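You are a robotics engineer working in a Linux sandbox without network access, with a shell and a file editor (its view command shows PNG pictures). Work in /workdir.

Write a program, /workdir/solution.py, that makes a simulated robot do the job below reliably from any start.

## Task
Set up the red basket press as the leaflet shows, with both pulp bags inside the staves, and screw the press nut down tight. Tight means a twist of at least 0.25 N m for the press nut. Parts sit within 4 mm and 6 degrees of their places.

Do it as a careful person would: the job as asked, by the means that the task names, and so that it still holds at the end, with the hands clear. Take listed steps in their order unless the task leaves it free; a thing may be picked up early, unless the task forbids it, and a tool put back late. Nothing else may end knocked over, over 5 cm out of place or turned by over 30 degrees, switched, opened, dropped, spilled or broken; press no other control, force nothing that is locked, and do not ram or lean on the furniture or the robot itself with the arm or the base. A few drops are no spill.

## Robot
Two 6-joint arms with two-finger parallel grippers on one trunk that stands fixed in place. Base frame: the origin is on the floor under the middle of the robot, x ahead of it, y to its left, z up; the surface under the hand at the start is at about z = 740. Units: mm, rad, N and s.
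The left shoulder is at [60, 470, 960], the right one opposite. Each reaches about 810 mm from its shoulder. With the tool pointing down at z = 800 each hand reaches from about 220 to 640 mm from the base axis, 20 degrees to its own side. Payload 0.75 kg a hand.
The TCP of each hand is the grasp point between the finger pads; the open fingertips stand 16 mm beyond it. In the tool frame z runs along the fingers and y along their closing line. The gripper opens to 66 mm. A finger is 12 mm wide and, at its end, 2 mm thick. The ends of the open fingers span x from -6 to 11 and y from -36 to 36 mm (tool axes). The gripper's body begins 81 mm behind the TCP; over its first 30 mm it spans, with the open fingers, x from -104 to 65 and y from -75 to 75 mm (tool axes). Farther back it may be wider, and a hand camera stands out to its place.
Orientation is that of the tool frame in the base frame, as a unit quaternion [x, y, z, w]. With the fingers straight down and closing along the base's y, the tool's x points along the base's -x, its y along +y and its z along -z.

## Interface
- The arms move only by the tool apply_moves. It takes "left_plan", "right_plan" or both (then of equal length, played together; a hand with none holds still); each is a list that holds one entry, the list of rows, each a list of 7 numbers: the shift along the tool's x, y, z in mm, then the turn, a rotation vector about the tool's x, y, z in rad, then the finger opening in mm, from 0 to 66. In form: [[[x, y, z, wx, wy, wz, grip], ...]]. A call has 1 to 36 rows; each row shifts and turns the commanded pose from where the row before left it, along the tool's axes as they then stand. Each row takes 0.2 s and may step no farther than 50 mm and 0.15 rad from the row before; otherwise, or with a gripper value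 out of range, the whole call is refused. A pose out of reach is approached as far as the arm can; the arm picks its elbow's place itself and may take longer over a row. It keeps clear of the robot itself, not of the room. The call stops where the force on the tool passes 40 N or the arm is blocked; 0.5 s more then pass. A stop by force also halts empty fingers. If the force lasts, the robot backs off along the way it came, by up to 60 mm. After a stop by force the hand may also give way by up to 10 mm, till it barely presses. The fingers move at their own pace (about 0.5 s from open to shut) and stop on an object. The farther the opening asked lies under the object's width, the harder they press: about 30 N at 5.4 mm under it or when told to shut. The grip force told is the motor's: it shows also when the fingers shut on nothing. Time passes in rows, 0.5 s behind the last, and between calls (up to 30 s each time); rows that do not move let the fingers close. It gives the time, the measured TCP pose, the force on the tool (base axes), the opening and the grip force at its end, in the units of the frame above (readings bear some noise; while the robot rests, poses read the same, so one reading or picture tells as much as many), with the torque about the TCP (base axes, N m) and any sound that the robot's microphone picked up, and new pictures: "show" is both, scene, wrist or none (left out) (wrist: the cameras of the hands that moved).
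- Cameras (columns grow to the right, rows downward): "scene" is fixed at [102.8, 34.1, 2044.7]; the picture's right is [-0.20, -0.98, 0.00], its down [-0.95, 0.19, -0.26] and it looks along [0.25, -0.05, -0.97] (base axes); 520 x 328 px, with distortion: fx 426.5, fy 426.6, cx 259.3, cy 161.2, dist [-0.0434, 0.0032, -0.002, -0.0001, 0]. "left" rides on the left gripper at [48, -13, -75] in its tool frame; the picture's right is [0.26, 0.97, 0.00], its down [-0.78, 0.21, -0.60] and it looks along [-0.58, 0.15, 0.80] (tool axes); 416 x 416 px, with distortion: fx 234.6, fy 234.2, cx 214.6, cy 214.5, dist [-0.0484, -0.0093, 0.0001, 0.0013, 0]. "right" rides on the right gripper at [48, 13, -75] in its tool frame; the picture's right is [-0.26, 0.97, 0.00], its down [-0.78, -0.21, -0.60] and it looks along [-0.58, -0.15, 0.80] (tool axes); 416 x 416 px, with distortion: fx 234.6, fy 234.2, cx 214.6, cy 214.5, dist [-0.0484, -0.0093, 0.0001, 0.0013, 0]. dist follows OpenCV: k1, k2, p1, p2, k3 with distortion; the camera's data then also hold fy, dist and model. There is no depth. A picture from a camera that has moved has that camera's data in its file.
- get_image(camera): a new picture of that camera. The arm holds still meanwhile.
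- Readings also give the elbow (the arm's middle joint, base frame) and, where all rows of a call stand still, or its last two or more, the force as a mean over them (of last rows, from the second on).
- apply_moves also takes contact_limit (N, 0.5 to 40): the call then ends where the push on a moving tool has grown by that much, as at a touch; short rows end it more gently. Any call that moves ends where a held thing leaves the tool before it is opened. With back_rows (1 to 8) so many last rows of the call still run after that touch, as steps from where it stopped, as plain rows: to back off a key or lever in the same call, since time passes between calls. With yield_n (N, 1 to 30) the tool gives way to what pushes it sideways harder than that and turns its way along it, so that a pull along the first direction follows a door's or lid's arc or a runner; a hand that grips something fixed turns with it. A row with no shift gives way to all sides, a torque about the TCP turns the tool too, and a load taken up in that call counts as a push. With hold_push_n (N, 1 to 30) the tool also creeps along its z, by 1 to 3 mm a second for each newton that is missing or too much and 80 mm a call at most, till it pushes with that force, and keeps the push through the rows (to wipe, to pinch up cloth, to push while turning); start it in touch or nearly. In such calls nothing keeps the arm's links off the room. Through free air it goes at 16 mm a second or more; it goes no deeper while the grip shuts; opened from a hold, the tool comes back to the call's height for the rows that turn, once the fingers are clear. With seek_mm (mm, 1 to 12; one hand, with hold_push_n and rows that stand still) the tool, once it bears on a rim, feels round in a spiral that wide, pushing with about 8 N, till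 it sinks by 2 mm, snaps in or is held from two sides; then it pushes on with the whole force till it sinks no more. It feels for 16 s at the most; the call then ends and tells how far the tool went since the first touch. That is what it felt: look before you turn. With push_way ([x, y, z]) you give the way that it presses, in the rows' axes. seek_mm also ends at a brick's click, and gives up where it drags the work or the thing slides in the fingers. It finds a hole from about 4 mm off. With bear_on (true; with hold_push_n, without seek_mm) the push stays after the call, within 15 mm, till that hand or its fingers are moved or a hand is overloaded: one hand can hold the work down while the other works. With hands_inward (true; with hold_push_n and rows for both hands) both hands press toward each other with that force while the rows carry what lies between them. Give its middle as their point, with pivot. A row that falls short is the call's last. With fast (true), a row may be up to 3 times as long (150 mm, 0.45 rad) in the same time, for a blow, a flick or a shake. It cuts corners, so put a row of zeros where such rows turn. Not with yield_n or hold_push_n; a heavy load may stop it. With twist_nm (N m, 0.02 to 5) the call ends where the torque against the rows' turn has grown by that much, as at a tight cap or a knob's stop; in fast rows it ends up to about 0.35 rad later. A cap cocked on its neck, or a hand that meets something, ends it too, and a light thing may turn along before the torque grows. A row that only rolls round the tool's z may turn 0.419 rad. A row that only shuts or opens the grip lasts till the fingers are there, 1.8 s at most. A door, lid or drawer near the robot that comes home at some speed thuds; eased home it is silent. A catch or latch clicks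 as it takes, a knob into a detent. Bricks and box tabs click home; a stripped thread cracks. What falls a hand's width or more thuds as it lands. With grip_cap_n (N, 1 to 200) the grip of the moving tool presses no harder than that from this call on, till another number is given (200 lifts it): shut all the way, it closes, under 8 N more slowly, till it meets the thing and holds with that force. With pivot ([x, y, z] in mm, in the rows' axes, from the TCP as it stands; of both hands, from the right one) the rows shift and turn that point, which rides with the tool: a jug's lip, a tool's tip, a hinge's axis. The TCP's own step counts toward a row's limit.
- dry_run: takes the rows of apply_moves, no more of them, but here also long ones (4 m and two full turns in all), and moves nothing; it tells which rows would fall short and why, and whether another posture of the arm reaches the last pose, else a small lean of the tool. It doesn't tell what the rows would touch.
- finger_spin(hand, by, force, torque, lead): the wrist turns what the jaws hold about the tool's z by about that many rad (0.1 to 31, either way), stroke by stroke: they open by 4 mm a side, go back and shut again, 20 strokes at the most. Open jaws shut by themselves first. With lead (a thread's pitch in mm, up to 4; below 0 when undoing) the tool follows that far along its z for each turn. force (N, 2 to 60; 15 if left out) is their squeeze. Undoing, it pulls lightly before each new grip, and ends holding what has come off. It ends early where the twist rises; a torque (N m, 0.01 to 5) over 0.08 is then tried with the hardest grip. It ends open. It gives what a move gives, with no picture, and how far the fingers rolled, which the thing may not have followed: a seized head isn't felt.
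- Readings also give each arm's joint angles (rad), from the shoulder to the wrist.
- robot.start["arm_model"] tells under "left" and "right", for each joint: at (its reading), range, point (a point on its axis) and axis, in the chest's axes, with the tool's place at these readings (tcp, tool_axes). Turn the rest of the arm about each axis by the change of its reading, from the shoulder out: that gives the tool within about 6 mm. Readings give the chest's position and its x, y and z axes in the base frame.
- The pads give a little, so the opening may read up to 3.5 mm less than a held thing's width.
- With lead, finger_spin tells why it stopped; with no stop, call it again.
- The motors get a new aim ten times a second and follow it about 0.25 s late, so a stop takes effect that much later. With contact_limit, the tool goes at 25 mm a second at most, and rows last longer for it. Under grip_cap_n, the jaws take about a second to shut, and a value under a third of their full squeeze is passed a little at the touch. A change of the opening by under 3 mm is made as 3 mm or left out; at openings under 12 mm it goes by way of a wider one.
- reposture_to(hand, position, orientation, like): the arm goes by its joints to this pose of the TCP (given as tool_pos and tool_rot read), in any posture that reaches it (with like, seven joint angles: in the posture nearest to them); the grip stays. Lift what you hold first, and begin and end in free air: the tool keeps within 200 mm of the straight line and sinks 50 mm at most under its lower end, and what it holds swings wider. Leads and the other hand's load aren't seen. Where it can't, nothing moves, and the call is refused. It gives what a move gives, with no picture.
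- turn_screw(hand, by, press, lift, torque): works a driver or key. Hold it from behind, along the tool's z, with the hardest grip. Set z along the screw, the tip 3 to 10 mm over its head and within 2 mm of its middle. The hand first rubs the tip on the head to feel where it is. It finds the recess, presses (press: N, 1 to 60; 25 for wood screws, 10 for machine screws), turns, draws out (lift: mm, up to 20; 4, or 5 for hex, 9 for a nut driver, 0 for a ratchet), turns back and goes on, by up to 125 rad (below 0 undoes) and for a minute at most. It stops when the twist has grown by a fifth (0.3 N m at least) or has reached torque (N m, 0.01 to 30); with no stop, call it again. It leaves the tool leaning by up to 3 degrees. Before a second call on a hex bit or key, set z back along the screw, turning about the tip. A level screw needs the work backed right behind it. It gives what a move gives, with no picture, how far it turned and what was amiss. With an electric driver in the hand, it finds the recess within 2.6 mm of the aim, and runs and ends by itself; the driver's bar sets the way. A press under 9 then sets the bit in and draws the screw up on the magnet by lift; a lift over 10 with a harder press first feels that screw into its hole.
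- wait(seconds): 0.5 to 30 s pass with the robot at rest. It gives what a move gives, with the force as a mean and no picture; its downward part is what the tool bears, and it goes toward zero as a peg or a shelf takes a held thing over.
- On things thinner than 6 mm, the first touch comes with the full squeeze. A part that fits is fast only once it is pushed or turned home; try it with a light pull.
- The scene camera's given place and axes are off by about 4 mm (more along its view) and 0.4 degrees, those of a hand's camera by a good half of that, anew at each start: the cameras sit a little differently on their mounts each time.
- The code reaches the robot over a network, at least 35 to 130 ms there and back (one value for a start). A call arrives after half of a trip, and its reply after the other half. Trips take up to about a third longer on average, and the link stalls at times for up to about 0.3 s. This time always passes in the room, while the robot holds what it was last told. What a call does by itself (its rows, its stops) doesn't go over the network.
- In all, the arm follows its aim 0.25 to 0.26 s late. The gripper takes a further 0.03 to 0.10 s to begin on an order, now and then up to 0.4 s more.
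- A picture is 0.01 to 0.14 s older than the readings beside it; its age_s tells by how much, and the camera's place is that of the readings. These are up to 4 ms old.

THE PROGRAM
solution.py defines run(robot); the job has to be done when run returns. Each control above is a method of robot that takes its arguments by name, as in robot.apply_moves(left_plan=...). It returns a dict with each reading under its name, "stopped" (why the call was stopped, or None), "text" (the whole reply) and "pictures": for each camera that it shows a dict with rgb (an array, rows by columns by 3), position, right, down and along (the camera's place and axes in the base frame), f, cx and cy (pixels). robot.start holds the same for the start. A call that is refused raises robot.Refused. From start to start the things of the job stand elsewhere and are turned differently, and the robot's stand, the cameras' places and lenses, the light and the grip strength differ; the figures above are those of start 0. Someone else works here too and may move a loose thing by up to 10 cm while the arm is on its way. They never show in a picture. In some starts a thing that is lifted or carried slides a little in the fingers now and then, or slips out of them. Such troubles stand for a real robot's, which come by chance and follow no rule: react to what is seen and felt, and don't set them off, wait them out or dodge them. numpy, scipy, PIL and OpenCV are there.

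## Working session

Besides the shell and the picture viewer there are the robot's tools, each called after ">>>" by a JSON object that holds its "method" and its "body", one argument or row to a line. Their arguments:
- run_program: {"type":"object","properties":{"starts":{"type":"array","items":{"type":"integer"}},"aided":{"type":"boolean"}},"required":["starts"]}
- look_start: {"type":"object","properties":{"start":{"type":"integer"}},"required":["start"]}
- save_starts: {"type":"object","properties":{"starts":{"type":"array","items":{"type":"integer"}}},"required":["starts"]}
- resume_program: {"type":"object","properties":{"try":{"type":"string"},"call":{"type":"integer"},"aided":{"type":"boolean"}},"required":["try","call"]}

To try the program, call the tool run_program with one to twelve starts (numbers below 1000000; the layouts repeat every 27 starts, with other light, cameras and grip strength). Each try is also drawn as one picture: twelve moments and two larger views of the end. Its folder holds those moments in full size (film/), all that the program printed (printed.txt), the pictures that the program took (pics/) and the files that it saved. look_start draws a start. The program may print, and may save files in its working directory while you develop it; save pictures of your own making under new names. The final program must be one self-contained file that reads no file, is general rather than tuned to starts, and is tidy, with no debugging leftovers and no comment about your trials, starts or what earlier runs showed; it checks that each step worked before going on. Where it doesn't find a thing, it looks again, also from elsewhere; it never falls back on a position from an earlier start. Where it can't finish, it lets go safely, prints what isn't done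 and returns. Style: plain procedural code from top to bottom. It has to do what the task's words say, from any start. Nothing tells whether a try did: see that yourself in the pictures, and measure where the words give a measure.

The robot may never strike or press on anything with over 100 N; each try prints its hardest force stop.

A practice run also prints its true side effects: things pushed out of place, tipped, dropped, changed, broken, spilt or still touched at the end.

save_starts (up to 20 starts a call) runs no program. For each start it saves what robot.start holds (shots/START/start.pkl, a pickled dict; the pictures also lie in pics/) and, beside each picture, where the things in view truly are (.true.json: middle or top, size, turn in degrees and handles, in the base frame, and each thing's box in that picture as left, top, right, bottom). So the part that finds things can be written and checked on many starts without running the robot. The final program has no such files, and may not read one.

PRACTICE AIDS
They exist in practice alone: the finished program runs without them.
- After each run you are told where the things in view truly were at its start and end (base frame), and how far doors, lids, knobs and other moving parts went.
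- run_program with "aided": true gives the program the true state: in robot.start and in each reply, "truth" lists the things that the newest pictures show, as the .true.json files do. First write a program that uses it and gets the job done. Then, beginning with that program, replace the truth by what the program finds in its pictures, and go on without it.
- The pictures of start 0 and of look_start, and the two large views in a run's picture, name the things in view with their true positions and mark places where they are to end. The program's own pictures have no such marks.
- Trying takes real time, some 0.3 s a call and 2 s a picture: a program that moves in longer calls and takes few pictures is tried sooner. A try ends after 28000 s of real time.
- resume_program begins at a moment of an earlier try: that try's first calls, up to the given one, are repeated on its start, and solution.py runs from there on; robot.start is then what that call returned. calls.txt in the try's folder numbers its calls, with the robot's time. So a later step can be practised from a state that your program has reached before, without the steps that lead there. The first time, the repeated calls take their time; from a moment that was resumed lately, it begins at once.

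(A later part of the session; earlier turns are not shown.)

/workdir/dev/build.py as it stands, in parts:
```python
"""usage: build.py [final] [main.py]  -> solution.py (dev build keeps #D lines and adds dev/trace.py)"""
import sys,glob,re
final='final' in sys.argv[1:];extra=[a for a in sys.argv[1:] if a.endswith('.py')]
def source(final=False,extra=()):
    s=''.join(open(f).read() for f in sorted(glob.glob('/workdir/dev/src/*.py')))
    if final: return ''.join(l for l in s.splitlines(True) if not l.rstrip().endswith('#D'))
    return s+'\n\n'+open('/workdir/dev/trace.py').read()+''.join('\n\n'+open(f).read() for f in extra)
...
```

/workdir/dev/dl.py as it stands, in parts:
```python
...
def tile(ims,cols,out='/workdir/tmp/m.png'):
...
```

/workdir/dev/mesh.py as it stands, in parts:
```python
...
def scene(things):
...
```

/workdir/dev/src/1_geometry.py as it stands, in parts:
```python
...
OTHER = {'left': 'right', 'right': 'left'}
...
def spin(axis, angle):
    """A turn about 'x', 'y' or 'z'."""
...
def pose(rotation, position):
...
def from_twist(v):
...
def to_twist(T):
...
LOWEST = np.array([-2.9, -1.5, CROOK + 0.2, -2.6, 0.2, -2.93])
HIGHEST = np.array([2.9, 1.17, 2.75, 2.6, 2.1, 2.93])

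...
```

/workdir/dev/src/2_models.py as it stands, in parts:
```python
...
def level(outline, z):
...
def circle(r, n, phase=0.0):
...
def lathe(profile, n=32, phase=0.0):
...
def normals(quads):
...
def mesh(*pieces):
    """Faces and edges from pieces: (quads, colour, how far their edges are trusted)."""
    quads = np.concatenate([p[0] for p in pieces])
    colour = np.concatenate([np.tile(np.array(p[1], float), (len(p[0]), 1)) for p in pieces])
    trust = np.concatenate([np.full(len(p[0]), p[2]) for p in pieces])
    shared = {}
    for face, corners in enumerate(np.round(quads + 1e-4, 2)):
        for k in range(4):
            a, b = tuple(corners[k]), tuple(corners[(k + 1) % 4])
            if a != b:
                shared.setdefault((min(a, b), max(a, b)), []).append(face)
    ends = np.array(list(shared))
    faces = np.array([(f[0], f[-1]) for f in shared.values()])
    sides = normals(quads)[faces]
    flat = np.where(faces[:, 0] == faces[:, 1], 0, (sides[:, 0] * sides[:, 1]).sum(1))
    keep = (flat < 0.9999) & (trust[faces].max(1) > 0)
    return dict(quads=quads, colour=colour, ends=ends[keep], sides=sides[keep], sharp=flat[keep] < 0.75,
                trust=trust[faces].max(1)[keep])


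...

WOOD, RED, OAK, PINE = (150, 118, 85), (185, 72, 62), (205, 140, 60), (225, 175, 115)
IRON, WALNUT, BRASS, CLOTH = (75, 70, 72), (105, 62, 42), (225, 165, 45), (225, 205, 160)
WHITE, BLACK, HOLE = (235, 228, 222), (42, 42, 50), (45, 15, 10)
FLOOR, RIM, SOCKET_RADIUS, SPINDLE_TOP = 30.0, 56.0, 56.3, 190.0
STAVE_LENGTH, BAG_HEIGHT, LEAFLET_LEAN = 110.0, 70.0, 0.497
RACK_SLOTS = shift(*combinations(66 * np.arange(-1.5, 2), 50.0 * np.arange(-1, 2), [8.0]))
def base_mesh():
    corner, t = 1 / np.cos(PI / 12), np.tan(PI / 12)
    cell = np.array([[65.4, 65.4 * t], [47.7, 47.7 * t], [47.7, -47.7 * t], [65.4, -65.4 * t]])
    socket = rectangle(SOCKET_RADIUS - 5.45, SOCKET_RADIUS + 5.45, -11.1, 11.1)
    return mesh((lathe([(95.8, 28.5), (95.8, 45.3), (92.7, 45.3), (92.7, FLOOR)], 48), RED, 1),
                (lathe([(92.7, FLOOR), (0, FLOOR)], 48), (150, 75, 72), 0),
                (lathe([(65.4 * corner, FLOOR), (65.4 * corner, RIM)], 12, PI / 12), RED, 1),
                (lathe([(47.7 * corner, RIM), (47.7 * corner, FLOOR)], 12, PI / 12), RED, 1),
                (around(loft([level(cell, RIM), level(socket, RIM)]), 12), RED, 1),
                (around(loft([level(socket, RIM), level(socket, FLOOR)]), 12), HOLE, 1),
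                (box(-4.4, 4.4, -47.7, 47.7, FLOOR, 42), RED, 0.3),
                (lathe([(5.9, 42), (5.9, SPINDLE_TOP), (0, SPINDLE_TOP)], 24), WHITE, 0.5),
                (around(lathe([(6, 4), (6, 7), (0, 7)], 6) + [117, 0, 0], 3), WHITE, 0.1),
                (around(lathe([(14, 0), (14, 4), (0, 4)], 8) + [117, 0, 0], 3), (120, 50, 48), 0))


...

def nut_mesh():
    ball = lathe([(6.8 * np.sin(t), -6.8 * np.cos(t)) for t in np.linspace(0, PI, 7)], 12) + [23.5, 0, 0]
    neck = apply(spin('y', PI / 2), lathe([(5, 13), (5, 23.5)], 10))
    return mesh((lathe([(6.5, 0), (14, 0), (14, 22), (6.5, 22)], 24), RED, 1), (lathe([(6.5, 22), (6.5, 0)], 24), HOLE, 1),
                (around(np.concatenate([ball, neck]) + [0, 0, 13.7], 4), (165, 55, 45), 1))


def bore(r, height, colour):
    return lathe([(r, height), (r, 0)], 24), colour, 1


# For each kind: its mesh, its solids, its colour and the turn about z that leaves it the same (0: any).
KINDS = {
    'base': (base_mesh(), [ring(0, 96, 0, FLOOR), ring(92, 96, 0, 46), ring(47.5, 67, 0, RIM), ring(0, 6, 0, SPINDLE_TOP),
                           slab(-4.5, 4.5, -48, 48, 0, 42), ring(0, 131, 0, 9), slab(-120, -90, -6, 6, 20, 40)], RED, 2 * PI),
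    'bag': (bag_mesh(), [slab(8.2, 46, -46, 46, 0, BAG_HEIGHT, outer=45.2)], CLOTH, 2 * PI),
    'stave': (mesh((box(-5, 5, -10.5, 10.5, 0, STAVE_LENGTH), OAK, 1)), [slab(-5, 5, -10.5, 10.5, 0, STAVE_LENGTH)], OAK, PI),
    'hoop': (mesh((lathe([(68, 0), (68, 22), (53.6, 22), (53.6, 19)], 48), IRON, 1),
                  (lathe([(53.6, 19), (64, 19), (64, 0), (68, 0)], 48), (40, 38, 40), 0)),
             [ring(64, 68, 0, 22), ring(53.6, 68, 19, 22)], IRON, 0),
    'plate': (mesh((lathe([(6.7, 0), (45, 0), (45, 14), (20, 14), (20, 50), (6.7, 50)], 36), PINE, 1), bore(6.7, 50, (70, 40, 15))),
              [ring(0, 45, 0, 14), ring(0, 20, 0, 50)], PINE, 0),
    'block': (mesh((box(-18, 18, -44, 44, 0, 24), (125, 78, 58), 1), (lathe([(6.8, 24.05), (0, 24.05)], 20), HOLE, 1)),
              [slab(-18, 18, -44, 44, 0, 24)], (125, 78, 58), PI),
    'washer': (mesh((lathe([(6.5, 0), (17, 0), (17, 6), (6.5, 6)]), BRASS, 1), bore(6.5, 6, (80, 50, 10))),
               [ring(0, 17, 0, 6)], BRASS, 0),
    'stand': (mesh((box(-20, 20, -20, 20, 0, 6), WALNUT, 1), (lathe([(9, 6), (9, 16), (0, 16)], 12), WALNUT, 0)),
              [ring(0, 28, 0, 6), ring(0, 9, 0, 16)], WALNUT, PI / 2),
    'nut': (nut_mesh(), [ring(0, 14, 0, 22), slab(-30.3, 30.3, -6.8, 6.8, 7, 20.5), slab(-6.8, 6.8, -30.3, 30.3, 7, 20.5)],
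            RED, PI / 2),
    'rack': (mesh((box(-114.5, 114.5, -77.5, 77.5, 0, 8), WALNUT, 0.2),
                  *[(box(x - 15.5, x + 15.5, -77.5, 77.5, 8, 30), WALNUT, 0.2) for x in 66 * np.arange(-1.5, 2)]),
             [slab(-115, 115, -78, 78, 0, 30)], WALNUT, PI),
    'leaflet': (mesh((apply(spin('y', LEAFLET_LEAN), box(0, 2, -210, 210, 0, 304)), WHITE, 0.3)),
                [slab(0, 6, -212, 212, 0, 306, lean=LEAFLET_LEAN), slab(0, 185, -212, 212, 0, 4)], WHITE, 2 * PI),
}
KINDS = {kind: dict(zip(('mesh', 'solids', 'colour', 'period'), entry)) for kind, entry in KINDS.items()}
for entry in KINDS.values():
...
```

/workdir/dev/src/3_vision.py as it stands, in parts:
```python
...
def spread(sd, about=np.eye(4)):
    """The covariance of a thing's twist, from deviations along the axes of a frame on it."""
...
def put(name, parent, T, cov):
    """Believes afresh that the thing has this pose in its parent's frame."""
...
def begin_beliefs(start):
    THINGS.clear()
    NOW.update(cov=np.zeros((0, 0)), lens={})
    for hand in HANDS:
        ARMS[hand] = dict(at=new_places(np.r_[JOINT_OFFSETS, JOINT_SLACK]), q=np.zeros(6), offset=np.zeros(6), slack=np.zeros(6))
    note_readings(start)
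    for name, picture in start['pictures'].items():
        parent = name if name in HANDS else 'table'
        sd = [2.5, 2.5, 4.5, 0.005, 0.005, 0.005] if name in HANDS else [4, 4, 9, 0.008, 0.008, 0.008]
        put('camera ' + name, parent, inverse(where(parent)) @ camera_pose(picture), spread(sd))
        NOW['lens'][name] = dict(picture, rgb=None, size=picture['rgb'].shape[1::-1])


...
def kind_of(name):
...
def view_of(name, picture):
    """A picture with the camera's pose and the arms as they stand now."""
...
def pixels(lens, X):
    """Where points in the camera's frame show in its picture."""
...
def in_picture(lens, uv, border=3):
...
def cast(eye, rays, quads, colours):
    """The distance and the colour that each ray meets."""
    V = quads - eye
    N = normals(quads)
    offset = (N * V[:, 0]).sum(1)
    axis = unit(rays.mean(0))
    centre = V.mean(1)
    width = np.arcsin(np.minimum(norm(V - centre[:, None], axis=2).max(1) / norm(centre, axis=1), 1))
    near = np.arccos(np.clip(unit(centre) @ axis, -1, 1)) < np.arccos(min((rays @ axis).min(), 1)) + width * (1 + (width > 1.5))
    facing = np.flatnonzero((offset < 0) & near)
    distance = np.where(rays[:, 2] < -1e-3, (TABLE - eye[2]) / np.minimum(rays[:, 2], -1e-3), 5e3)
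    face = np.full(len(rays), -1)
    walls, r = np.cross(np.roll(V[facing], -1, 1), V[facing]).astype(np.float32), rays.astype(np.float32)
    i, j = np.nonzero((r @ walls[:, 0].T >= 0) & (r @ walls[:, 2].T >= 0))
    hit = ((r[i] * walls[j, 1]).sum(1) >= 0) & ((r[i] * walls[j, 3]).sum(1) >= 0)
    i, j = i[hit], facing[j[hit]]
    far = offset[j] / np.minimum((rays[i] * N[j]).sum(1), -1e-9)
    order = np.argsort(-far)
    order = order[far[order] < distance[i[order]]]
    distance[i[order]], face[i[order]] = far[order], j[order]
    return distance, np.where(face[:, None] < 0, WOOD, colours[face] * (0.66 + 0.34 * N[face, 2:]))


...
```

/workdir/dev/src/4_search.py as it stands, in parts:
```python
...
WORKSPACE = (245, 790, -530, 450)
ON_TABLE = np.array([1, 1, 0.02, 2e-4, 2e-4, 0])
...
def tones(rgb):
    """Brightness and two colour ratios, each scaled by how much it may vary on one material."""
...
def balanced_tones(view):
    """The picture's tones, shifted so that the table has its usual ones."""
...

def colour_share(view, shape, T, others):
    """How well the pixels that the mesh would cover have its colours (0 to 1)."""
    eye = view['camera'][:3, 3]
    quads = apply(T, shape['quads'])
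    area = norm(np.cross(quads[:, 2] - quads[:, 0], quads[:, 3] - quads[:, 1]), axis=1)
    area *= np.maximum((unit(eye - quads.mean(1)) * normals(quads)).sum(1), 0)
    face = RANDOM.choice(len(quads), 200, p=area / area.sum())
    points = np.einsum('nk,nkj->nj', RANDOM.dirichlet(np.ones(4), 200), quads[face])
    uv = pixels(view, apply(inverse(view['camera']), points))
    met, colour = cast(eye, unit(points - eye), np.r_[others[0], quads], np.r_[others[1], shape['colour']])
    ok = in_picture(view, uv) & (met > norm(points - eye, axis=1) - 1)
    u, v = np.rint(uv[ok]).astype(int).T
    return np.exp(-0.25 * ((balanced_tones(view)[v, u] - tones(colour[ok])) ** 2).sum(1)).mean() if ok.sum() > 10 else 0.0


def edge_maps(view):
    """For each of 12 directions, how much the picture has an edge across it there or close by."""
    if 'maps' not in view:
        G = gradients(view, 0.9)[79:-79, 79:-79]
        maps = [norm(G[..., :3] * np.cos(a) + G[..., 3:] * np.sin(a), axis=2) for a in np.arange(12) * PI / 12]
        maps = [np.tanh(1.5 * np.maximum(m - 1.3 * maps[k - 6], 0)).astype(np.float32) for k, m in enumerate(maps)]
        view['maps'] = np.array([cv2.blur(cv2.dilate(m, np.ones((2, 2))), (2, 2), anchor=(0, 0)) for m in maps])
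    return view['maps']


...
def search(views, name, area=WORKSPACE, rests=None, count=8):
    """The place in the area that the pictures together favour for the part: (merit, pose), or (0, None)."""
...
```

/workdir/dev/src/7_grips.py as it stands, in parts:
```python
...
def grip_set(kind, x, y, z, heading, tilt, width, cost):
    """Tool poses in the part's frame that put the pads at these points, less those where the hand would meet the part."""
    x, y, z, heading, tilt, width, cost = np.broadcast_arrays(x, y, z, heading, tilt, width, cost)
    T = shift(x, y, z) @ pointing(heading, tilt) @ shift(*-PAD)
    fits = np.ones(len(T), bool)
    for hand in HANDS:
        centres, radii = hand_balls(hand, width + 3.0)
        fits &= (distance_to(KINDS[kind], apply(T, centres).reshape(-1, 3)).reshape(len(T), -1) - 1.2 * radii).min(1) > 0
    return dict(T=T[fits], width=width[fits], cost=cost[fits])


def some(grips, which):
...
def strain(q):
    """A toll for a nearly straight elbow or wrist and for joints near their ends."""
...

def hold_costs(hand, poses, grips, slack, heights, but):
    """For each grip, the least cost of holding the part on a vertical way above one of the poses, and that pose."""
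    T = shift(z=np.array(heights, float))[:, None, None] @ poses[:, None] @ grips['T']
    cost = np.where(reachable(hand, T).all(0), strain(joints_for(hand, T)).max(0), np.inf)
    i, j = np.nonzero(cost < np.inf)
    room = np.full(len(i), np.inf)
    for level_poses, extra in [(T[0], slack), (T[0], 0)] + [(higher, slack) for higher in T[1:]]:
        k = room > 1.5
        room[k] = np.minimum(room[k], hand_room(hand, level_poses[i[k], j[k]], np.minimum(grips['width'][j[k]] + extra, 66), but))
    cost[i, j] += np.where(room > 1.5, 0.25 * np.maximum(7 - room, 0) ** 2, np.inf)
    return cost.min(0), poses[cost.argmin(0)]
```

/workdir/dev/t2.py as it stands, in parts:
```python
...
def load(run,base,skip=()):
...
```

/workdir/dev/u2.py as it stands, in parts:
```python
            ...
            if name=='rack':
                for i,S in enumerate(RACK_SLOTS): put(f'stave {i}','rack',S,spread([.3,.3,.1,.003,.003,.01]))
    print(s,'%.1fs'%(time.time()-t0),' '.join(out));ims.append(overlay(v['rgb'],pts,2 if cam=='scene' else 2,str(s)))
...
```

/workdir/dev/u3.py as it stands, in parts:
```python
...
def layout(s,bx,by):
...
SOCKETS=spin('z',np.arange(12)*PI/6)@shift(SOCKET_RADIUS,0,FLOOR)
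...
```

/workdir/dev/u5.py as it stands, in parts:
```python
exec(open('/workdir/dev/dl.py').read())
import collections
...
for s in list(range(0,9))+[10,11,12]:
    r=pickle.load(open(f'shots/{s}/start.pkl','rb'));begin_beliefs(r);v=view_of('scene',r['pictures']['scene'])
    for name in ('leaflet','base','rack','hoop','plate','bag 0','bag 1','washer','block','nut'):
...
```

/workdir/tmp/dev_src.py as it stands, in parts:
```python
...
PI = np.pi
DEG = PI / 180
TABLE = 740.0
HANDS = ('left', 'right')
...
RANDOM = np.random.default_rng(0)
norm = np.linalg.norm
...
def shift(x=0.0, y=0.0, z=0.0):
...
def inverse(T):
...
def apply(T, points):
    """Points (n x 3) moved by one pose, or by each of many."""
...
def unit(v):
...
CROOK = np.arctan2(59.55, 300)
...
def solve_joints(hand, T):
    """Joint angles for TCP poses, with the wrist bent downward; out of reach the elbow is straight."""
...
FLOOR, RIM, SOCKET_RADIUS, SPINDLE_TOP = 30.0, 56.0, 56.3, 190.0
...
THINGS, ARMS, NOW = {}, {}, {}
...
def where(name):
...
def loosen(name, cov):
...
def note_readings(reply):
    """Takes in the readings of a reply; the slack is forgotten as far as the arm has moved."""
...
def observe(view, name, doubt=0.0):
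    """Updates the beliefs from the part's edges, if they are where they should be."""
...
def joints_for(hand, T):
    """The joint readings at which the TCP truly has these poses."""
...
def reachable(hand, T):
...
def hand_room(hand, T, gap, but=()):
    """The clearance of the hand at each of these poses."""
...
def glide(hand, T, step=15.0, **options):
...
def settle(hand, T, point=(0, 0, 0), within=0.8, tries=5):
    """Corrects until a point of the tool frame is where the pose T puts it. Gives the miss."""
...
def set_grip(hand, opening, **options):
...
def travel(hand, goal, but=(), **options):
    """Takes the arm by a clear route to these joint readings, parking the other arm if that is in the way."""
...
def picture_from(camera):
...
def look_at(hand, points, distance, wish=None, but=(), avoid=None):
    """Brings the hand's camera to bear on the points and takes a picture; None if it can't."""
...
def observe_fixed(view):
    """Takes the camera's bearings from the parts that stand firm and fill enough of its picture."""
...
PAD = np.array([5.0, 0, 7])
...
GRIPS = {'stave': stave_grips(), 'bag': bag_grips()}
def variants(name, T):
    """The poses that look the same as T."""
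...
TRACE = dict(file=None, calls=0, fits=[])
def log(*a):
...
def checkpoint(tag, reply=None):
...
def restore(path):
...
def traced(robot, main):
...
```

View /workdir/tmp/m.png

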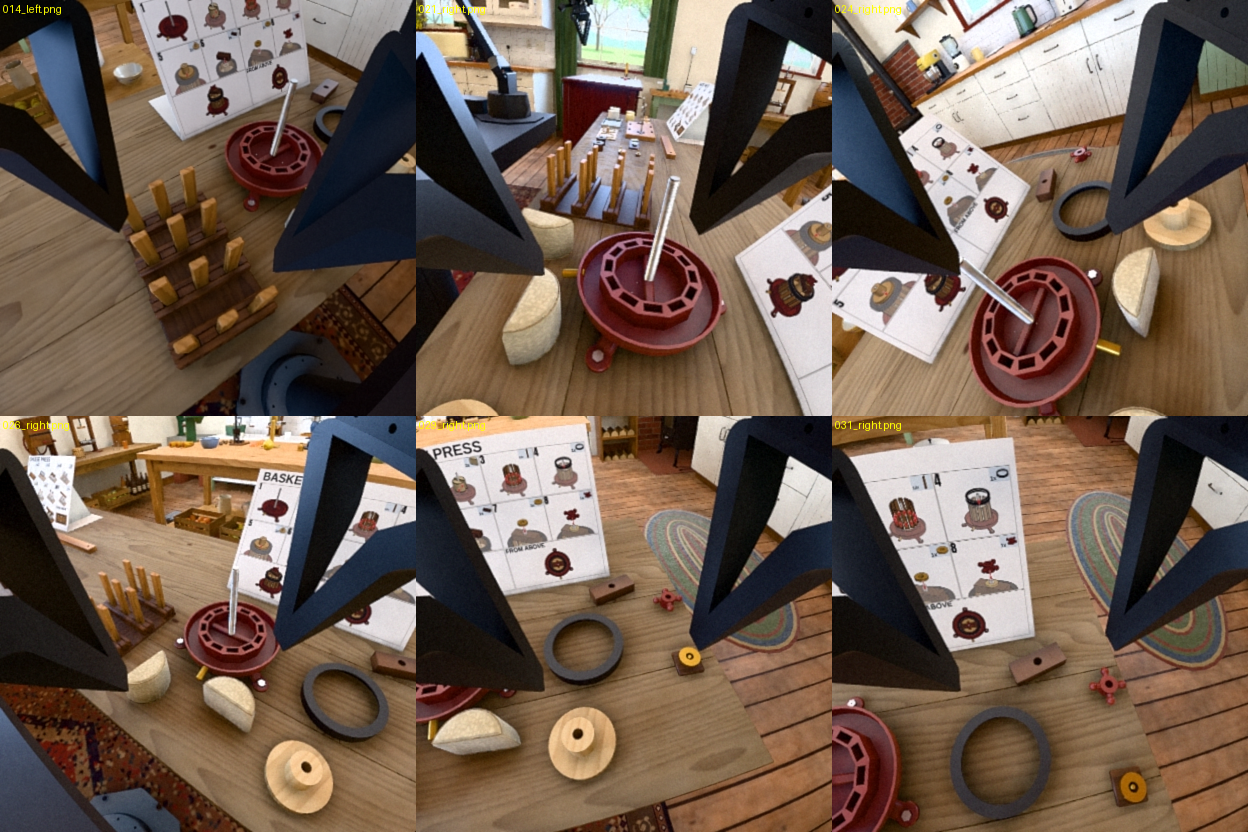

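```bash
cd /workdir && python - <<'E'
p='dev/src/2_models.py';s=open(p).read()
s=s.replace('''    """Faces and edges from pieces: (quads, colour, how far their edges are trusted)."""
    quads = np.concatenate([p[0] for p in pieces])
    colour = np.concatenate([np.tile(np.array(p[1], float), (len(p[0]), 1)) for p in pieces])
''','''    """Faces and edges from pieces: (quads, colours of tops and sides, how far their edges are trusted)."""
    quads = np.concatenate([p[0] for p in pieces])
    colours = np.concatenate([np.tile(np.array(p[1], float), (len(p[0]), 1, 1)) for p in pieces])
    colour = colours[:, 1] + (colours[:, 0] - colours[:, 1]) * np.maximum(normals(quads)[:, 2:], 0)
''')
old=s[s.index("WOOD, RED, OAK, PINE"):s.index("FLOOR, RIM, SOCKET_RADIUS")]
s=s.replace(old,'''WOOD, BLACK = (150, 118, 85), (38, 38, 45)
RED, DULL_RED, BRIGHT_RED = ((165, 90, 82), (84, 19, 12)), ((108, 55, 51),) * 2, ((175, 88, 76), (115, 45, 30))
OAK, PINE, WALNUT = ((222, 156, 92), (134, 81, 22)), ((240, 190, 133), (175, 130, 78)), ((81, 48, 27), (61, 30, 7))
IRON, BRASS, STEEL = ((86, 80, 78), (38, 25, 16)), ((252, 178, 55), (152, 100, 27)), ((200, 188, 178),) * 2
CLOTH, VARNISH = ((245, 218, 172), (195, 170, 140)), ((150, 110, 88), (66, 36, 9))
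PAPER, HOLE = ((232, 215, 199),) * 2, ((48, 13, 9),) * 2
''')
s=s.replace("(150, 75, 72), 0)","DULL_RED, 0)").replace("24), WHITE, 0.5)","24), STEEL, 0.5)").replace("3), WHITE, 0.1)","3), STEEL, 0.1)").replace("(120, 50, 48), 0)","DULL_RED, 0)")
s=s.replace("(6.5, 22)], 24), RED, 1), (lathe([(6.5, 22), (6.5, 0)], 24), HOLE, 1),","(6.5, 22)], 24), BRIGHT_RED, 1), bore(6.5, 22),").replace("(165, 55, 45), 1))","BRIGHT_RED, 1))")
s=s.replace("def bore(r, height, colour):\n    return lathe([(r, height), (r, 0)], 24), colour, 1\n\n\n","")
s=s.replace("def nut_mesh():","def bore(r, height, colours=HOLE):\n    return lathe([(r, height), (r, 0)], 24), colours, 1\n\n\ndef nut_mesh():")
s=s.replace("(40, 38, 40), 0)","IRON, 0)").replace("bore(6.7, 50, (70, 40, 15))","bore(6.7, 50, WALNUT)").replace("bore(6.5, 6, (80, 50, 10))","bore(6.5, 6, WALNUT)")
s=s.replace("0, 24), (125, 78, 58), 1)","0, 24), VARNISH, 1)").replace("304)), WHITE, 0.3)","304)), PAPER, 0.3)")
for a in (", RED, 2 * PI)",", CLOTH, 2 * PI)",", WHITE, 2 * PI)"): s=s.replace(a,", 2 * PI)")
for a in ("], OAK, PI)","], (125, 78, 58), PI)","], WALNUT, PI)"): s=s.replace(a,"], PI)")
for a in ("], IRON, 0)","], PINE, 0)","], BRASS, 0)"): s=s.replace(a,"], 0)")
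s=s.replace("], WALNUT, PI / 2)","], PI / 2)").replace("7, 20.5)],\n            RED, PI / 2)","7, 20.5)], PI / 2)")
s=s.replace("('mesh', 'solids', 'colour', 'period')","('mesh', 'solids', 'period')").replace("its mesh, its solids, its colour and the turn","its mesh, its solids and the turn")
open(p,'w').write(s)
p='dev/src/3_vision.py';s=open(p).read()
s=s.replace("colours[face] * (0.66 + 0.34 * N[face, 2:]))","colours[face])")
open(p,'w').write(s)
p='dev/src/4_search.py';s=open(p).read()
old=s[s.index("def colour_share"):s.index("def edge_maps")]
new='''def colour_share(view, shape, T, others):
    """How well the mesh, and the table round it, explain the colours of the picture (0 to 1)."""
    eye = view['camera'][:3, 3]
    quads = apply(T, shape['quads'])
    area = norm(np.cross(quads[:, 2] - quads[:, 0], quads[:, 3] - quads[:, 1]), axis=1)
    area *= np.maximum((unit(eye - quads.mean(1)) * normals(quads)).sum(1), 0)
    points = np.einsum('nk,nkj->nj', RANDOM.dirichlet(np.ones(4), 200), quads[RANDOM.choice(len(quads), 200, p=area / area.sum())])
    low, high = quads.min((0, 1))[:2], quads.max((0, 1))[:2]
    points = np.r_[points, level((low + high) / 2 + circle(1, 40) * ((high - low) * 0.6 + 12), TABLE)]
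    uv = pixels(view, apply(inverse(view['camera']), points))
    met, colour = cast(eye, unit(points - eye), np.r_[others[0], quads], np.r_[others[1], shape['colour']])
    ok = in_picture(view, uv) & (met > norm(points - eye, axis=1) - 1)
    u, v = np.rint(uv[ok]).astype(int).T
    alike = np.exp(-0.25 * ((balanced_tones(view)[v, u] - tones(colour[ok])) ** 2).sum(1))
    own, round_it = np.split(alike, [ok[:200].sum()])
    return own.mean() * min(1, (round_it.sum() + 2) / (len(round_it) + 2) / 0.5) if len(own) > 10 else 0.0


'''
s=s.replace(old,new);open(p,'w').write(s)
E
sed -n '/^KINDS = {$/,/^}/p' dev/src/2_models.py
cat > dev/u4.py <<'E'
exec(open('/workdir/dev/dl.py').read())
L={};ims=[]
for s in map(int,sys.argv[1:]):
    r=pickle.load(open(f'shots/{s}/start.pkl','rb'));begin_beliefs(r);v=view_of('scene',r['pictures']['scene'])
    tr=json.load(open(glob.glob(f'shots/{s}/pics/*scene.true.json')[0]));out=[];P={}
    for name in ('leaflet','base','rack','hoop','plate','bag 0','bag 1','washer','block','nut'):
        TRACE['search']=[];m,T=search([v],name,{'leaflet':(550,950,-400,300)}.get(name,WORKSPACE))
        if T is None: out.append(name+' -');continue
        alt=max([a[5] for a in TRACE['search'] if norm(a[2][:2,3]-T[:2,3])>60]+[0])
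        c=[t['centre'] for t in tr if name.split()[0] in t['name']];mid=apply(T,kind_of(name)['middle'])
        bad=c and min(norm(np.array(c)[:,:2]-mid[:2],axis=1))>35
        out.append('%s %d/%d%s'%(name[:4],m*100,alt*100,' BAD' if bad else '')+(' (%d,%d)'%tuple(mid[:2]) if name in('base','washer','block','nut') else ''))
        if m>.15:
            P[name]=T;put(name,'table',T,spread(ON_TABLE))
            if name=='rack':
                for i,S in enumerate(RACK_SLOTS): put(f'stave {i}','rack',S,spread([.3,.3,.1,.003,.003,.01]))
    print(s,' '.join(out),flush=True);pickle.dump((P,tr),open(f'tmp/layout{s}.pkl','wb'))
E
export OMP_NUM_THREADS=1 OPENBLAS_NUM_THREADS=1; (python dev/u4.py $(seq 0 13) > tmp/a.txt 2>&1 &  python dev/u4.py $(seq 14 26) > tmp/b.txt 2>&1; wait); cat tmp/a.txt tmp/b.txt
```

```text
KINDS = {
    'base': (base_mesh(), [ring(0, 96, 0, FLOOR), ring(92, 96, 0, 46), ring(47.5, 67, 0, RIM), ring(0, 6, 0, SPINDLE_TOP),
                           slab(-4.5, 4.5, -48, 48, 0, 42), ring(0, 131, 0, 9), slab(-120, -90, -6, 6, 20, 40)], 2 * PI),
    'bag': (bag_mesh(), [slab(8.2, 46, -46, 46, 0, BAG_HEIGHT, outer=45.2)], 2 * PI),
    'stave': (mesh((box(-5, 5, -10.5, 10.5, 0, STAVE_LENGTH), OAK, 1)), [slab(-5, 5, -10.5, 10.5, 0, STAVE_LENGTH)], PI),
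    'hoop': (mesh((lathe([(68, 0), (68, 22), (53.6, 22), (53.6, 19)], 48), IRON, 1),
                  (lathe([(53.6, 19), (64, 19), (64, 0), (68, 0)], 48), IRON, 0)),
             [ring(64, 68, 0, 22), ring(53.6, 68, 19, 22)], 0),
    'plate': (mesh((lathe([(6.7, 0), (45, 0), (45, 14), (20, 14), (20, 50), (6.7, 50)], 36), PINE, 1), bore(6.7, 50, WALNUT)),
              [ring(0, 45, 0, 14), ring(0, 20, 0, 50)], 0),
    'block': (mesh((box(-18, 18, -44, 44, 0, 24), VARNISH, 1), (lathe([(6.8, 24.05), (0, 24.05)], 20), HOLE, 1)),
              [slab(-18, 18, -44, 44, 0, 24)], PI),
    'washer': (mesh((lathe([(6.5, 0), (17, 0), (17, 6), (6.5, 6)]), BRASS, 1), bore(6.5, 6, WALNUT)),
               [ring(0, 17, 0, 6)], 0),
    'stand': (mesh((box(-20, 20, -20, 20, 0, 6), WALNUT, 1), (lathe([(9, 6), (9, 16), (0, 16)], 12), WALNUT, 0)),
              [ring(0, 28, 0, 6), ring(0, 9, 0, 16)], PI / 2),
    'nut': (nut_mesh(), [ring(0, 14, 0, 22), slab(-30.3, 30.3, -6.8, 6.8, 7, 20.5), slab(-6.8, 6.8, -30.3, 30.3, 7, 20.5)], PI / 2),
    'rack': (mesh((box(-114.5, 114.5, -77.5, 77.5, 0, 8), WALNUT, 0.2),
                  *[(box(x - 15.5, x + 15.5, -77.5, 77.5, 8, 30), WALNUT, 0.2) for x in 66 * np.arange(-1.5, 2)]),
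             [slab(-115, 115, -78, 78, 0, 30)], PI),
    'leaflet': (mesh((apply(spin('y', LEAFLET_LEAN), box(0, 2, -210, 210, 0, 304)), PAPER, 0.3)),
                [slab(0, 6, -212, 212, 0, 306, lean=LEAFLET_LEAN), slab(0, 185, -212, 212, 0, 4)], 2 * PI),
}
Traceback (most recent call last):
  File "/workdir/dev/u4.py", line 10, in <module>
    c=[t['centre'] for t in tr if name.split()[0] in t['name']];mid=apply(T,kind_of(name)['middle'])
                                                     ~^^^^^^^^
TypeError: string indices must be integers, not 'str'
Traceback (most recent call last):
  File "/workdir/dev/u4.py", line 10, in <module>
    c=[t['centre'] for t in tr if name.split()[0] in t['name']];mid=apply(T,kind_of(name)['middle'])
                                                     ~^^^^^^^^
TypeError: string indices must be integers, not 'str'
```

```bash
cd /workdir && sed -i "s/\[0\]));out=\[\];P={}/[0]))['things'];out=[];P={}/" dev/u4.py; export OMP_NUM_THREADS=1 OPENBLAS_NUM_THREADS=1; (python dev/u4.py $(seq 0 13) > tmp/a.txt 2>&1 &  python dev/u4.py $(seq 14 26) > tmp/b.txt 2>&1; wait); cat tmp/a.txt tmp/b.txt
```

```text
0 leaf 37/17 base 24/3 (498,-41) rack 28/23 hoop 23/5 plat 13/2 BAD bag  33/5 bag  6/7 BAD wash 0/0 (557,-390) bloc 26/23 (557,-390) nut 1/0 (757,-531)
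1 leaf 36/20 base 23/2 (522,-111) rack 29/26 hoop 15/1 plat 36/7 bag  29/15 bag  12/6 BAD wash 26/3 (427,-498) bloc 31/16 (622,-412) nut 21/4 (565,-514)
2 leaf 33/23 base 18/3 (536,47) rack 29/25 hoop 29/3 plat 37/12 bag  4/3 BAD bag  4/3 BAD wash 11/9 (488,-306) bloc 34/31 (585,-319) nut 22/7 (403,-322)
3 leaf 38/19 base 21/4 (493,5) rack 30/23 hoop 1/1 BAD plat 7/7 BAD bag  34/13 bag  10/8 BAD wash 1/0 (662,-466) bloc 32/24 (582,-365) nut 5/6 (618,-494)
4 leaf 36/22 base 23/2 (494,-41) rack 27/17 hoop 30/1 plat 36/0 bag  14/0 BAD bag  14/1 BAD wash 8/0 (465,-404) bloc 27/37 (595,-391) nut 16/7 (349,-371)
5 leaf 38/21 base 16/1 (483,-43) rack 29/16 hoop 20/7 plat 28/2 bag  18/11 BAD bag  6/4 BAD wash 24/1 (451,-350) bloc 24/28 (548,-390) nut 14/0 (347,-360)
6 leaf 30/18 base 24/3 (540,-51) rack 31/28 hoop 28/1 plat 38/8 bag  2/2 BAD bag  2/2 BAD wash 10/4 (486,-408) bloc 27/27 (578,-416) nut 18/4 (392,-390)
7 leaf 38/21 base 14/3 (486,-59) rack 30/21 hoop 30/15 plat 10/5 BAD bag  11/0 BAD bag  10/0 BAD wash 8/2 (445,-416) bloc 26/24 (612,-402) nut 11/10 (536,-48)
8 leaf 39/19 base 23/3 (490,3) rack 30/23 hoop 27/3 plat 12/8 BAD bag  35/37 bag  27/5 wash 14/1 (433,-374) bloc 31/20 (579,-323) nut 4/0 (432,-372)
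9 leaf 38/16 base 1/0 (498,285) rack 28/21 hoop 1/0 BAD plat 8/10 BAD bag  34/33 bag  25/16 wash 26/5 (540,-367) bloc 27/23 (726,-371) nut 3/2 (357,-408)
10 leaf 31/18 base 20/6 (493,-41) rack 26/19 hoop 4/4 BAD plat 28/10 bag  29/37 bag  28/16 wash 2/2 (595,-379) bloc 32/13 (595,-418) nut 19/6 (336,-308)
11 leaf 28/21 base 24/7 (487,-99) rack 32/27 hoop 24/9 plat 31/14 bag  26/31 bag  23/4 wash 4/4 (744,-413) bloc 30/9 (734,-458) nut 4/2 (707,-534)
12 leaf 35/21 base 3/1 (345,113) rack 24/14 hoop 28/4 plat 11/4 BAD bag  28/14 bag  10/7 BAD wash 6/1 (437,-432) bloc 25/19 (528,-440) nut 23/17 (335,-450)
13 leaf 38/22 base 10/10 (596,-5) rack 27/22 hoop 19/11 plat 33/12 bag  8/0 BAD bag  7/0 BAD wash 9/2 (553,-307) bloc 7/27 (247,-217) nut 16/14 (457,-343)
14 leaf 38/18 base 0/0 (478,63) rack 26/17 hoop 4/0 BAD plat 7/0 BAD bag  32/36 bag  28/14 wash 6/7 (362,-493) bloc 31/13 (460,-518) nut 3/3 (362,-141)
15 leaf 38/28 base 22/2 (537,41) rack 30/22 hoop 27/6 plat 30/5 bag  3/3 BAD bag  3/3 BAD wash 26/7 (476,-299) bloc 33/29 (591,-297) nut 18/4 (428,-183)
16 leaf 39/24 base 27/7 (531,-144) rack 34/29 hoop 22/8 plat 7/7 BAD bag  17/18 bag  13/7 BAD wash 24/4 (454,-478) bloc 27/0 (627,-449) nut 5/7 (245,230)
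17 leaf 35/14 base 13/5 (489,14) rack 24/17 hoop 7/2 plat 6/2 BAD bag  3/3 BAD bag  3/2 BAD wash 0/0 (543,30) bloc 1/2 (482,-103) nut 3/3 (517,-88)
18 leaf 39/24 base 15/5 (495,-2) rack 29/24 hoop 28/4 plat 5/6 BAD bag  12/14 BAD bag  13/14 BAD wash 18/2 (464,-362) bloc 35/29 (659,-375) nut 21/2 (338,-361)
19 leaf 40/20 base 14/3 (493,109) rack 29/22 hoop 27/13 plat 8/3 BAD bag  25/14 bag  10/10 BAD wash 15/1 (471,-229) bloc 22/31 (480,-303) nut 14/17 (291,-254)
20 leaf 36/24 base 24/0 (495,-95) rack 29/29 hoop 26/3 plat 36/9 bag  24/20 bag  15/9 BAD wash 17/1 (494,-492) bloc 33/29 (715,-421) nut 14/0 (343,-472)
21 leaf 26/16 base 21/5 (526,52) rack 29/26 hoop 27/5 plat 36/13 bag  30/16 bag  12/16 BAD wash 30/2 (472,-291) bloc 24/30 (686,-330) nut 21/1 (384,-306)
22 leaf 40/23 base 21/6 (540,-52) rack 33/34 hoop 27/3 plat 31/17 bag  31/11 bag  9/3 BAD wash 30/2 (487,-377) bloc 31/22 (639,-433) nut 18/10 (393,-361)
23 leaf 37/21 base 26/1 (472,-1) rack 27/13 hoop 26/3 plat 11/8 BAD bag  27/11 bag  9/12 BAD wash 17/1 (472,-358) bloc 33/23 (704,-349) nut 7/7 (789,-487)
24 leaf 36/18 base 19/3 (527,45) rack 31/23 hoop 24/0 plat 37/12 bag  32/40 bag  30/18 wash 24/10 (590,-273) bloc 26/30 (514,-358) nut 19/8 (377,-310)
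25 leaf 32/12 base 19/0 (482,-8) rack 30/20 hoop 17/5 plat 32/0 bag  27/22 bag  15/10 BAD wash 19/1 (452,-366) bloc 25/23 (567,-317) nut 20/0 (598,-407)
26 leaf 31/15 base 10/2 (547,-151) rack 25/18 hoop 32/9 plat 9/5 BAD bag  8/7 BAD bag  8/7 BAD wash 5/8 (253,-237) bloc 11/20 (256,171) nut 6/7 (247,-48)
```

```bash
cd /workdir && python dev/mont.py tmp/m.png 3 520 $(for s in 9 12 14 2 6 15; do ls shots/$s/pics/*scene.png; done)
```

```text
(no output)
```

View /workdir/tmp/m.png

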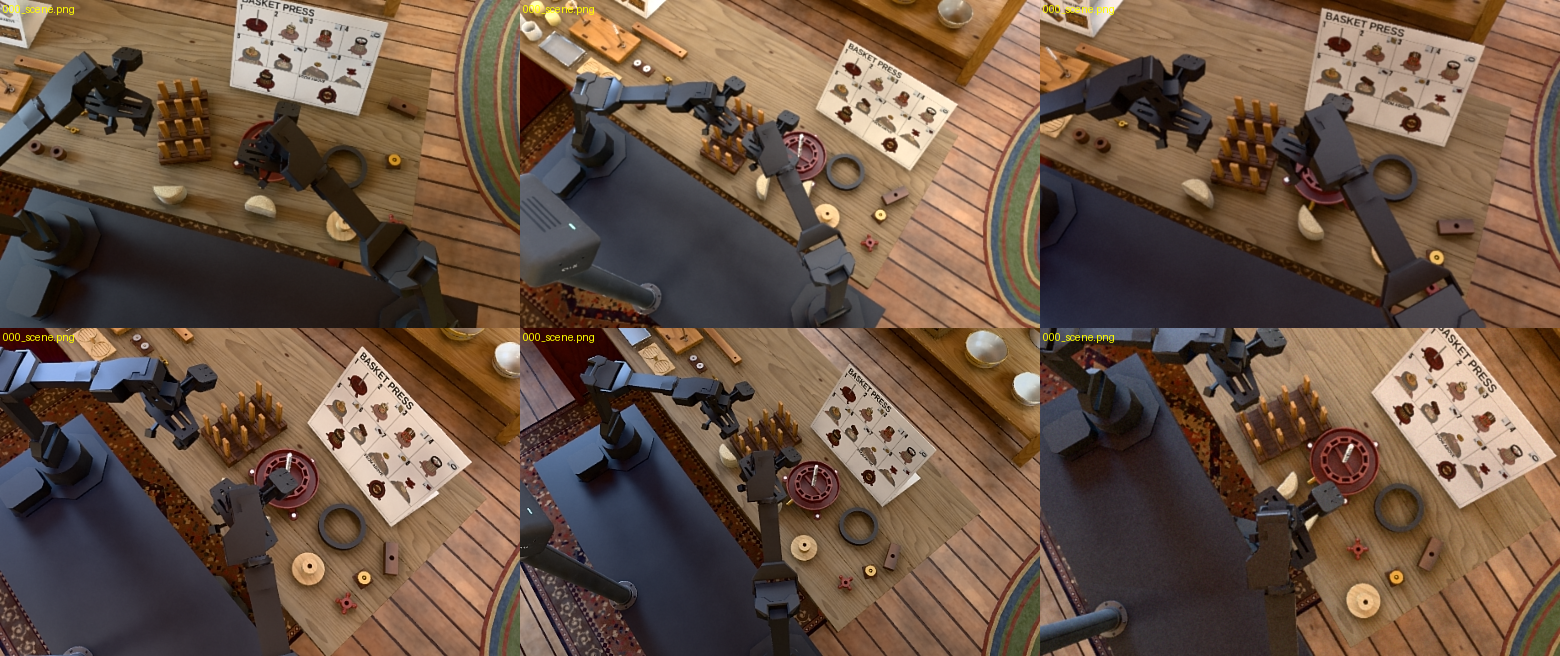

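```bash
cd /workdir && cat > tmp/x.py <<'E'
__name__='x';exec(open('/workdir/dev/u3.py').read())
layout(1,570,0);G=GRIPS['stave'];k=0
P=variants('stave',where('base')@SOCKETS[k])
for h in HANDS:
  for i,p in enumerate(P):
    for j in np.flatnonzero(G['width']>15):
        T=shift(z=np.array([8,22,45.]))@p@G['T'][j];q=solve_joints(h,T)
        if (q[:,2]>CROOK+.05).all() and abs(110-apply(G['T'][j],PAD)[2]-10)<1 and h=='left':
            print(h,i,j,round(np.arccos(-T[0,2,2])/DEG),q[0].round(2),q[:,2].round(2),hand_room(h,T,27).round(1),reachable(h,T))
E
python tmp/x.py
```

```text
left 0 337 70 [-0.9   1.25  0.46  1.24  0.89 -1.47] [0.46 0.46 0.44] [ 6.7 12.6 12.6] [False False False]
left 0 344 75 [-0.91  1.25  0.53  1.4   0.88 -1.63] [0.53 0.54 0.54] [-2.1 11.9 12.6] [False False False]
left 0 351 80 [-0.91  1.26  0.56  1.55  0.89 -1.76] [0.56 0.58 0.59] [-10.6   3.4  12.6] [False False False]
left 0 358 85 [-0.92  1.29  0.57  1.68  0.92 -1.87] [0.57 0.59 0.61] [-19.   -5.   12.5] [False False False]
```

```bash
cd /workdir && python - <<'E'
import pickle
r=pickle.load(open('shots/13/start.pkl','rb'))
print([j['range'] for j in r['arm_model']['left']['joints']] if 'joints' in r['arm_model']['left'] else r['arm_model']['left'])
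for s in (13,1,2,3,17,39): 
    r=pickle.load(open(f'shots/{s}/start.pkl','rb'));print(s,{k:v for k,v in r.items() if 'chest' in k})
E
cat runs/009_start1/calls.txt | head -5; python dev/crop.py tmp/m.png 3 6 runs/009_start1/pics/031_right.png:245,238,64,64 runs/009_start1/pics/031_right.png:265,340,64,64 runs/009_start1/pics/029_right.png:220,152,64,64
```

```text
{'at': [0.87982, 0.1597, 0.0, 1.28858, 0.0, 1.71566, 0.8772], 'range': [[-3.05433, 3.05433], [-1.81514, 1.22173], [0.0, 0.0], [0.03491, 3.10669], [-3.05433, 3.05433], [-1.8326, 2.19911], [-3.05433, 3.05433]], 'point': [[60.0, 470.0, -48.0], [60.0, 470.0, 0.0], [60.0, 470.0, 0.0], [127.9, 387.9, 286.7], [254.4, 235.0, 311.2], [317.6, 158.5, 323.4], [316.1, 160.3, 218.7]], 'axis': [[0.0, 0.0, -1.0], [0.7706, 0.6373, 0.0], [0.0, 0.0, 0.0], [0.7706, 0.6373, 0.0], [-0.6325, 0.7648, -0.1222], [0.7706, 0.6373, 0.0], [0.0143, -0.0173, 0.9997]], 'slides': [False, False, False, False, False, False, False], 'tcp': [314.9, 161.9, 123.7], 'tool_axes': [[-0.9999, 0.0017, 0.0135], [0.0019, 0.9998, 0.0173], [-0.0135, 0.0173, -0.9998]]}
13 {'chest position': [-0.1, -0.0, 960.0], 'chest axes': [[1.0, 0.0, 0.0], [0.0, 1.0, 0.0], [0.0, 0.0, 1.0]]}
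1 {'chest position': [0.0, -0.1, 960.2], 'chest axes': [[1.0, 0.0, 0.0], [0.0, 1.0, 0.0], [0.0, 0.0, 1.0]]}
2 {'chest position': [-0.0, -0.1, 960.0], 'chest axes': [[1.0, 0.0, 0.0], [0.0, 1.0, 0.0], [0.0, 0.0, 1.0]]}
3 {'chest position': [-0.0, 0.0, 960.0], 'chest axes': [[1.0, 0.0, 0.0], [0.0, 1.0, 0.0], [0.0, 0.0, 1.0]]}
17 {'chest position': [-0.0, -0.0, 960.0], 'chest axes': [[1.0, 0.0, 0.0], [0.0, 1.0, 0.0], [0.0, 0.0, 1.0]]}
39 {'chest position': [0.1, -0.1, 960.0], 'chest axes': [[1.0, 0.0, 0.0], [0.0, 1.0, 0.0], [0.0, 0.0, 1.0]]}
1 3.4 s apply_moves
2 6.9 s apply_moves
3 7.0 s get_image
4 14.3 s apply_moves
5 14.5 s get_image
```

View /workdir/tmp/m.png

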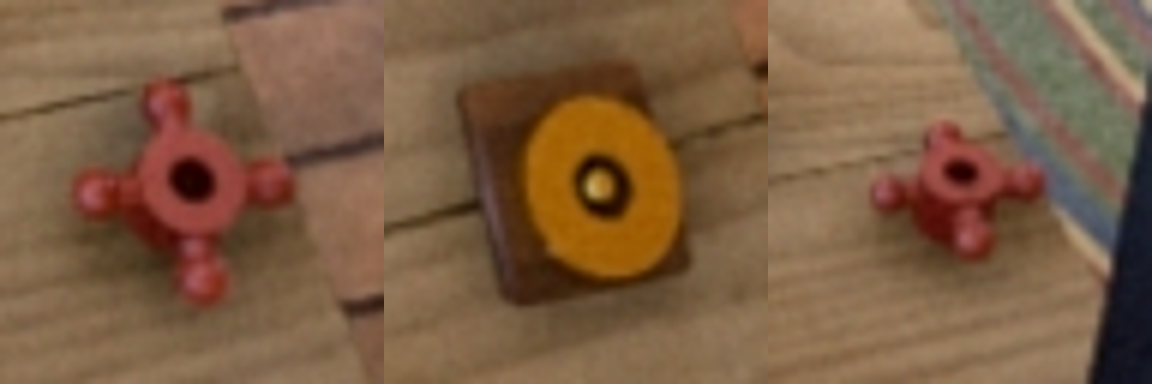

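```bash
cd /workdir && sed -i 's/HIGHEST = np.array(\[2.9, 1.17,/HIGHEST = np.array([2.9, 1.205,/' dev/src/1_geometry.py && python - <<'E'
p='dev/src/7_grips.py';s=open(p).read()
s=s.replace("    return dict(T=T[fits], width=width[fits], cost=cost[fits])","    return some(dict(T=T, width=width, cost=cost), fits)")
old=s[s.index("def hold_costs"):]
new='''def way_costs(hand, way, width, slack, but):
    """The cost of each of n ways (steps x n tool poses) for fingers that are open by slack, and shut at its first pose."""
    cost = np.where(reachable(hand, way).all(0), strain(joints_for(hand, way)).max(0), np.inf)
    room = np.where(cost < np.inf, np.inf, 0)
    for T, extra in [(way[0], 0)] + [(step, slack) for step in way]:
        k = room > 1.5
        room[k] = np.minimum(room[k], hand_room(hand, T[k], np.minimum(width[k] + extra, 66), but))
    return cost + np.where(room > 1.5, 0.25 * np.maximum(7 - room, 0) ** 2, np.inf)


def best_of(cost, grips):
    """For each grip, the least of the costs over the part's variants, and which variant that is."""
    cost = cost.reshape(-1, len(grips['T']))
    return cost.min(0), cost.argmin(0)


def hover_height(name, T):
    """How far above these tool poses the fingers are well clear of the part."""
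    top = apply(where(name), kind_of(name)['points'])[:, 2].max()
    return top + 26 - apply(T, [PAD])[..., 0, 2]


def pick_costs(hand, name, grips):
    """For each grip, the cost of picking the part up where it lies, and the turn of the part's frame that goes with it."""
    turns = variants(name, np.eye(4))
    T = (where(name) @ turns[:, None] @ grips['T']).reshape(-1, 4, 4)
    way = shift(z=np.outer([0, 0.3, 0.6, 1], hover_height(name, T))) @ T
    cost, k = best_of(way_costs(hand, way, np.tile(grips['width'], len(turns)), 14, [name]), grips)
    return cost, turns[k]


def place_costs(hand, name, grips, goal, way):
    """For each grip, the cost of setting the part down along offsets in the goal's frame, and the part's turn there."""
    turns = variants(name, np.eye(4))
    T = goal @ shift(*np.transpose(way))[:, None] @ (turns[:, None] @ grips['T']).reshape(-1, 4, 4)
    cost, k = best_of(way_costs(hand, T, np.tile(grips['width'], len(turns)), 6, [name]), grips)
    return cost, turns[k]


def direct_plan(name, goal, way, hands=HANDS):
    """The cheapest way for one hand to take the part to the goal."""
    grips, plans = GRIPS[name.split()[0]], []
    for hand in hands:
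        (there, turn), (here, start) = place_costs(hand, name, grips, goal, way), pick_costs(hand, name, grips)
        cost = grips['cost'] + here + there
        k = cost.argmin()
        plans.append(dict(cost=cost[k], name=name, hand=hand, grip=start[k] @ grips['T'][k], width=grips['width'][k],
                          turn=turn[k] @ inverse(start[k])))
    return min(plans, key=lambda plan: plan['cost'])
'''
s=s.replace(old,new);open(p,'w').write(s)
E
cat > dev/src/8_handling.py <<'E'


# ---------------------------------------------------------------- picking up and setting down

def look(hand):
    """A picture from the hand's camera where it stands, with the camera's bearings renewed."""
    view = picture_from(hand)
    observe_fixed(view)
    return view


def grip_spread(name, along, turn):
    """The covariance of a held part that may have slid between the pads."""
    return spread([along, 0.3 * along, along, 0.4 * turn, turn, 0.4 * turn], inverse(THINGS[name]['T']) @ shift(*PAD))


def take_hold(hand, name, grip, width, force=200):
    """Shuts the fingers on the part, which they centre; False if they find nothing of its width."""
    off = to_twist(shift(*-PAD) @ inverse(where(hand)) @ where(name) @ grip @ shift(*PAD))
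    set_grip(hand, 0, grip_cap_n=force)
    log('  shut', hand, name, ARMS[hand]['gap'], width, off, NOW['reply'][hand + '_grasp_force'])  #D
    if abs(ARMS[hand]['gap'] + 1.5 - width) > 4.5:
        return False
    put(name, hand, shift(*PAD) @ from_twist(off * [1, 0, 1, 0, 1, 0]) @ shift(*-PAD) @ inverse(grip), np.zeros((6, 6)))
    loosen(name, grip_spread(name, 2, 0.05))
    ARMS[hand]['held width'] = ARMS[hand]['gap']
    return True


def pick(plan, force=200):
    """Looks at the part from above its grip, takes it and lifts it; False if it isn't there or doesn't come."""
    hand, name, grip, width = plan['hand'], plan['name'], plan['grip'], plan['width']
    height = hover_height(name, where(name) @ grip)
    opening = min(width + 14, 66)
    if not travel(hand, joints_for(hand, shift(z=height) @ where(name) @ grip), grip=opening):
        return False
    if not observe(look(hand), name):
        return False
    settle(hand, shift(z=height - 8) @ where(name) @ grip, PAD, 2)
    glide(hand, where(name) @ grip, 10)
    held = norm(settle(hand, where(name) @ grip, PAD, 1.2, 3)) < 4 and take_hold(hand, name, grip, width, force)
    if not held:
        set_grip(hand, opening)
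    glide(hand, shift(z=height) @ where(hand), 10)
    return held


def tool_pose_for(name, T):
    """Where the hand has to be for the part that it holds to be at T."""
    return T @ inverse(THINGS[name]['T'])


def bring(name, T, point=(0, 0, 0), within=0.8, tries=5):
    """Takes a held part in a straight line to T and corrects till a point of it is there. Gives the miss."""
    hand = THINGS[name]['parent']
    glide(hand, tool_pose_for(name, T), 10)
    return settle(hand, tool_pose_for(name, T), apply(THINGS[name]['T'], point), within, tries)


def let_go(name, parent, slack=6):
    hand = THINGS[name]['parent']
    put(name, parent, inverse(where(parent)) @ where(name), spread([2, 2, 2, 0.03, 0.03, 0.05]))
    set_grip(hand, ARMS[hand]['held width'] + slack + 2)
E
cat > dev/m2.py <<'E'
def resume(robot, path):
    restore(path); NOW.update(robot=robot); note_readings(robot.start)
def main(robot):
    resume(robot, '/workdir/runs/009_start1/ck/end0025.gz'); NOW['unknown up to'] = 0
    way = [(0, 0, 1), (0, 0, 32), (15, 0, 48)]
    sides = [0, PI]
    for name in ('bag 0', 'bag 1'):
        plan, side = min(((direct_plan(name, where('base') @ spin('z', a) @ shift(z=FLOOR), way), a) for a in sides), key=lambda p: p[0]['cost'])
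        sides.remove(side); log(name, side, plan)
        if not pick(plan, 15): log('no pick'); return
        hand = plan['hand']; goal = lambda o: where('base') @ spin('z', side) @ shift(z=FLOOR) @ shift(*o) @ plan['turn']
        observe(look(hand), name)
        travel(hand, joints_for(hand, tool_pose_for(name, goal(way[2]))))
        observe(look(hand), name, grip_spread(name, 1, .02))
        v = look_at(OTHER[hand], apply(where(name), kind_of(name)['points'])[::8], 220, but=[name])
        if v: observe_fixed(v); observe(v, name)
        bring(name, goal(way[1]), (27, 0, 0))
        observe(look(OTHER[hand]), name)
        bring(name, goal(way[1]), (27, 0, 0))
        bring(name, goal(way[0]), (27, 0, 0), tries=1)
        observe(look(OTHER[hand]), name)
        let_go(name, 'base'); glide(hand, shift(z=45) @ where(hand), 10)
        observe(look(OTHER[hand]), name); log(name, THINGS[name]['T'])
        checkpoint('bag')
def run(robot): traced(robot, main)
E
python dev/build.py dev/m2.py
```

```text
1365 lines
```

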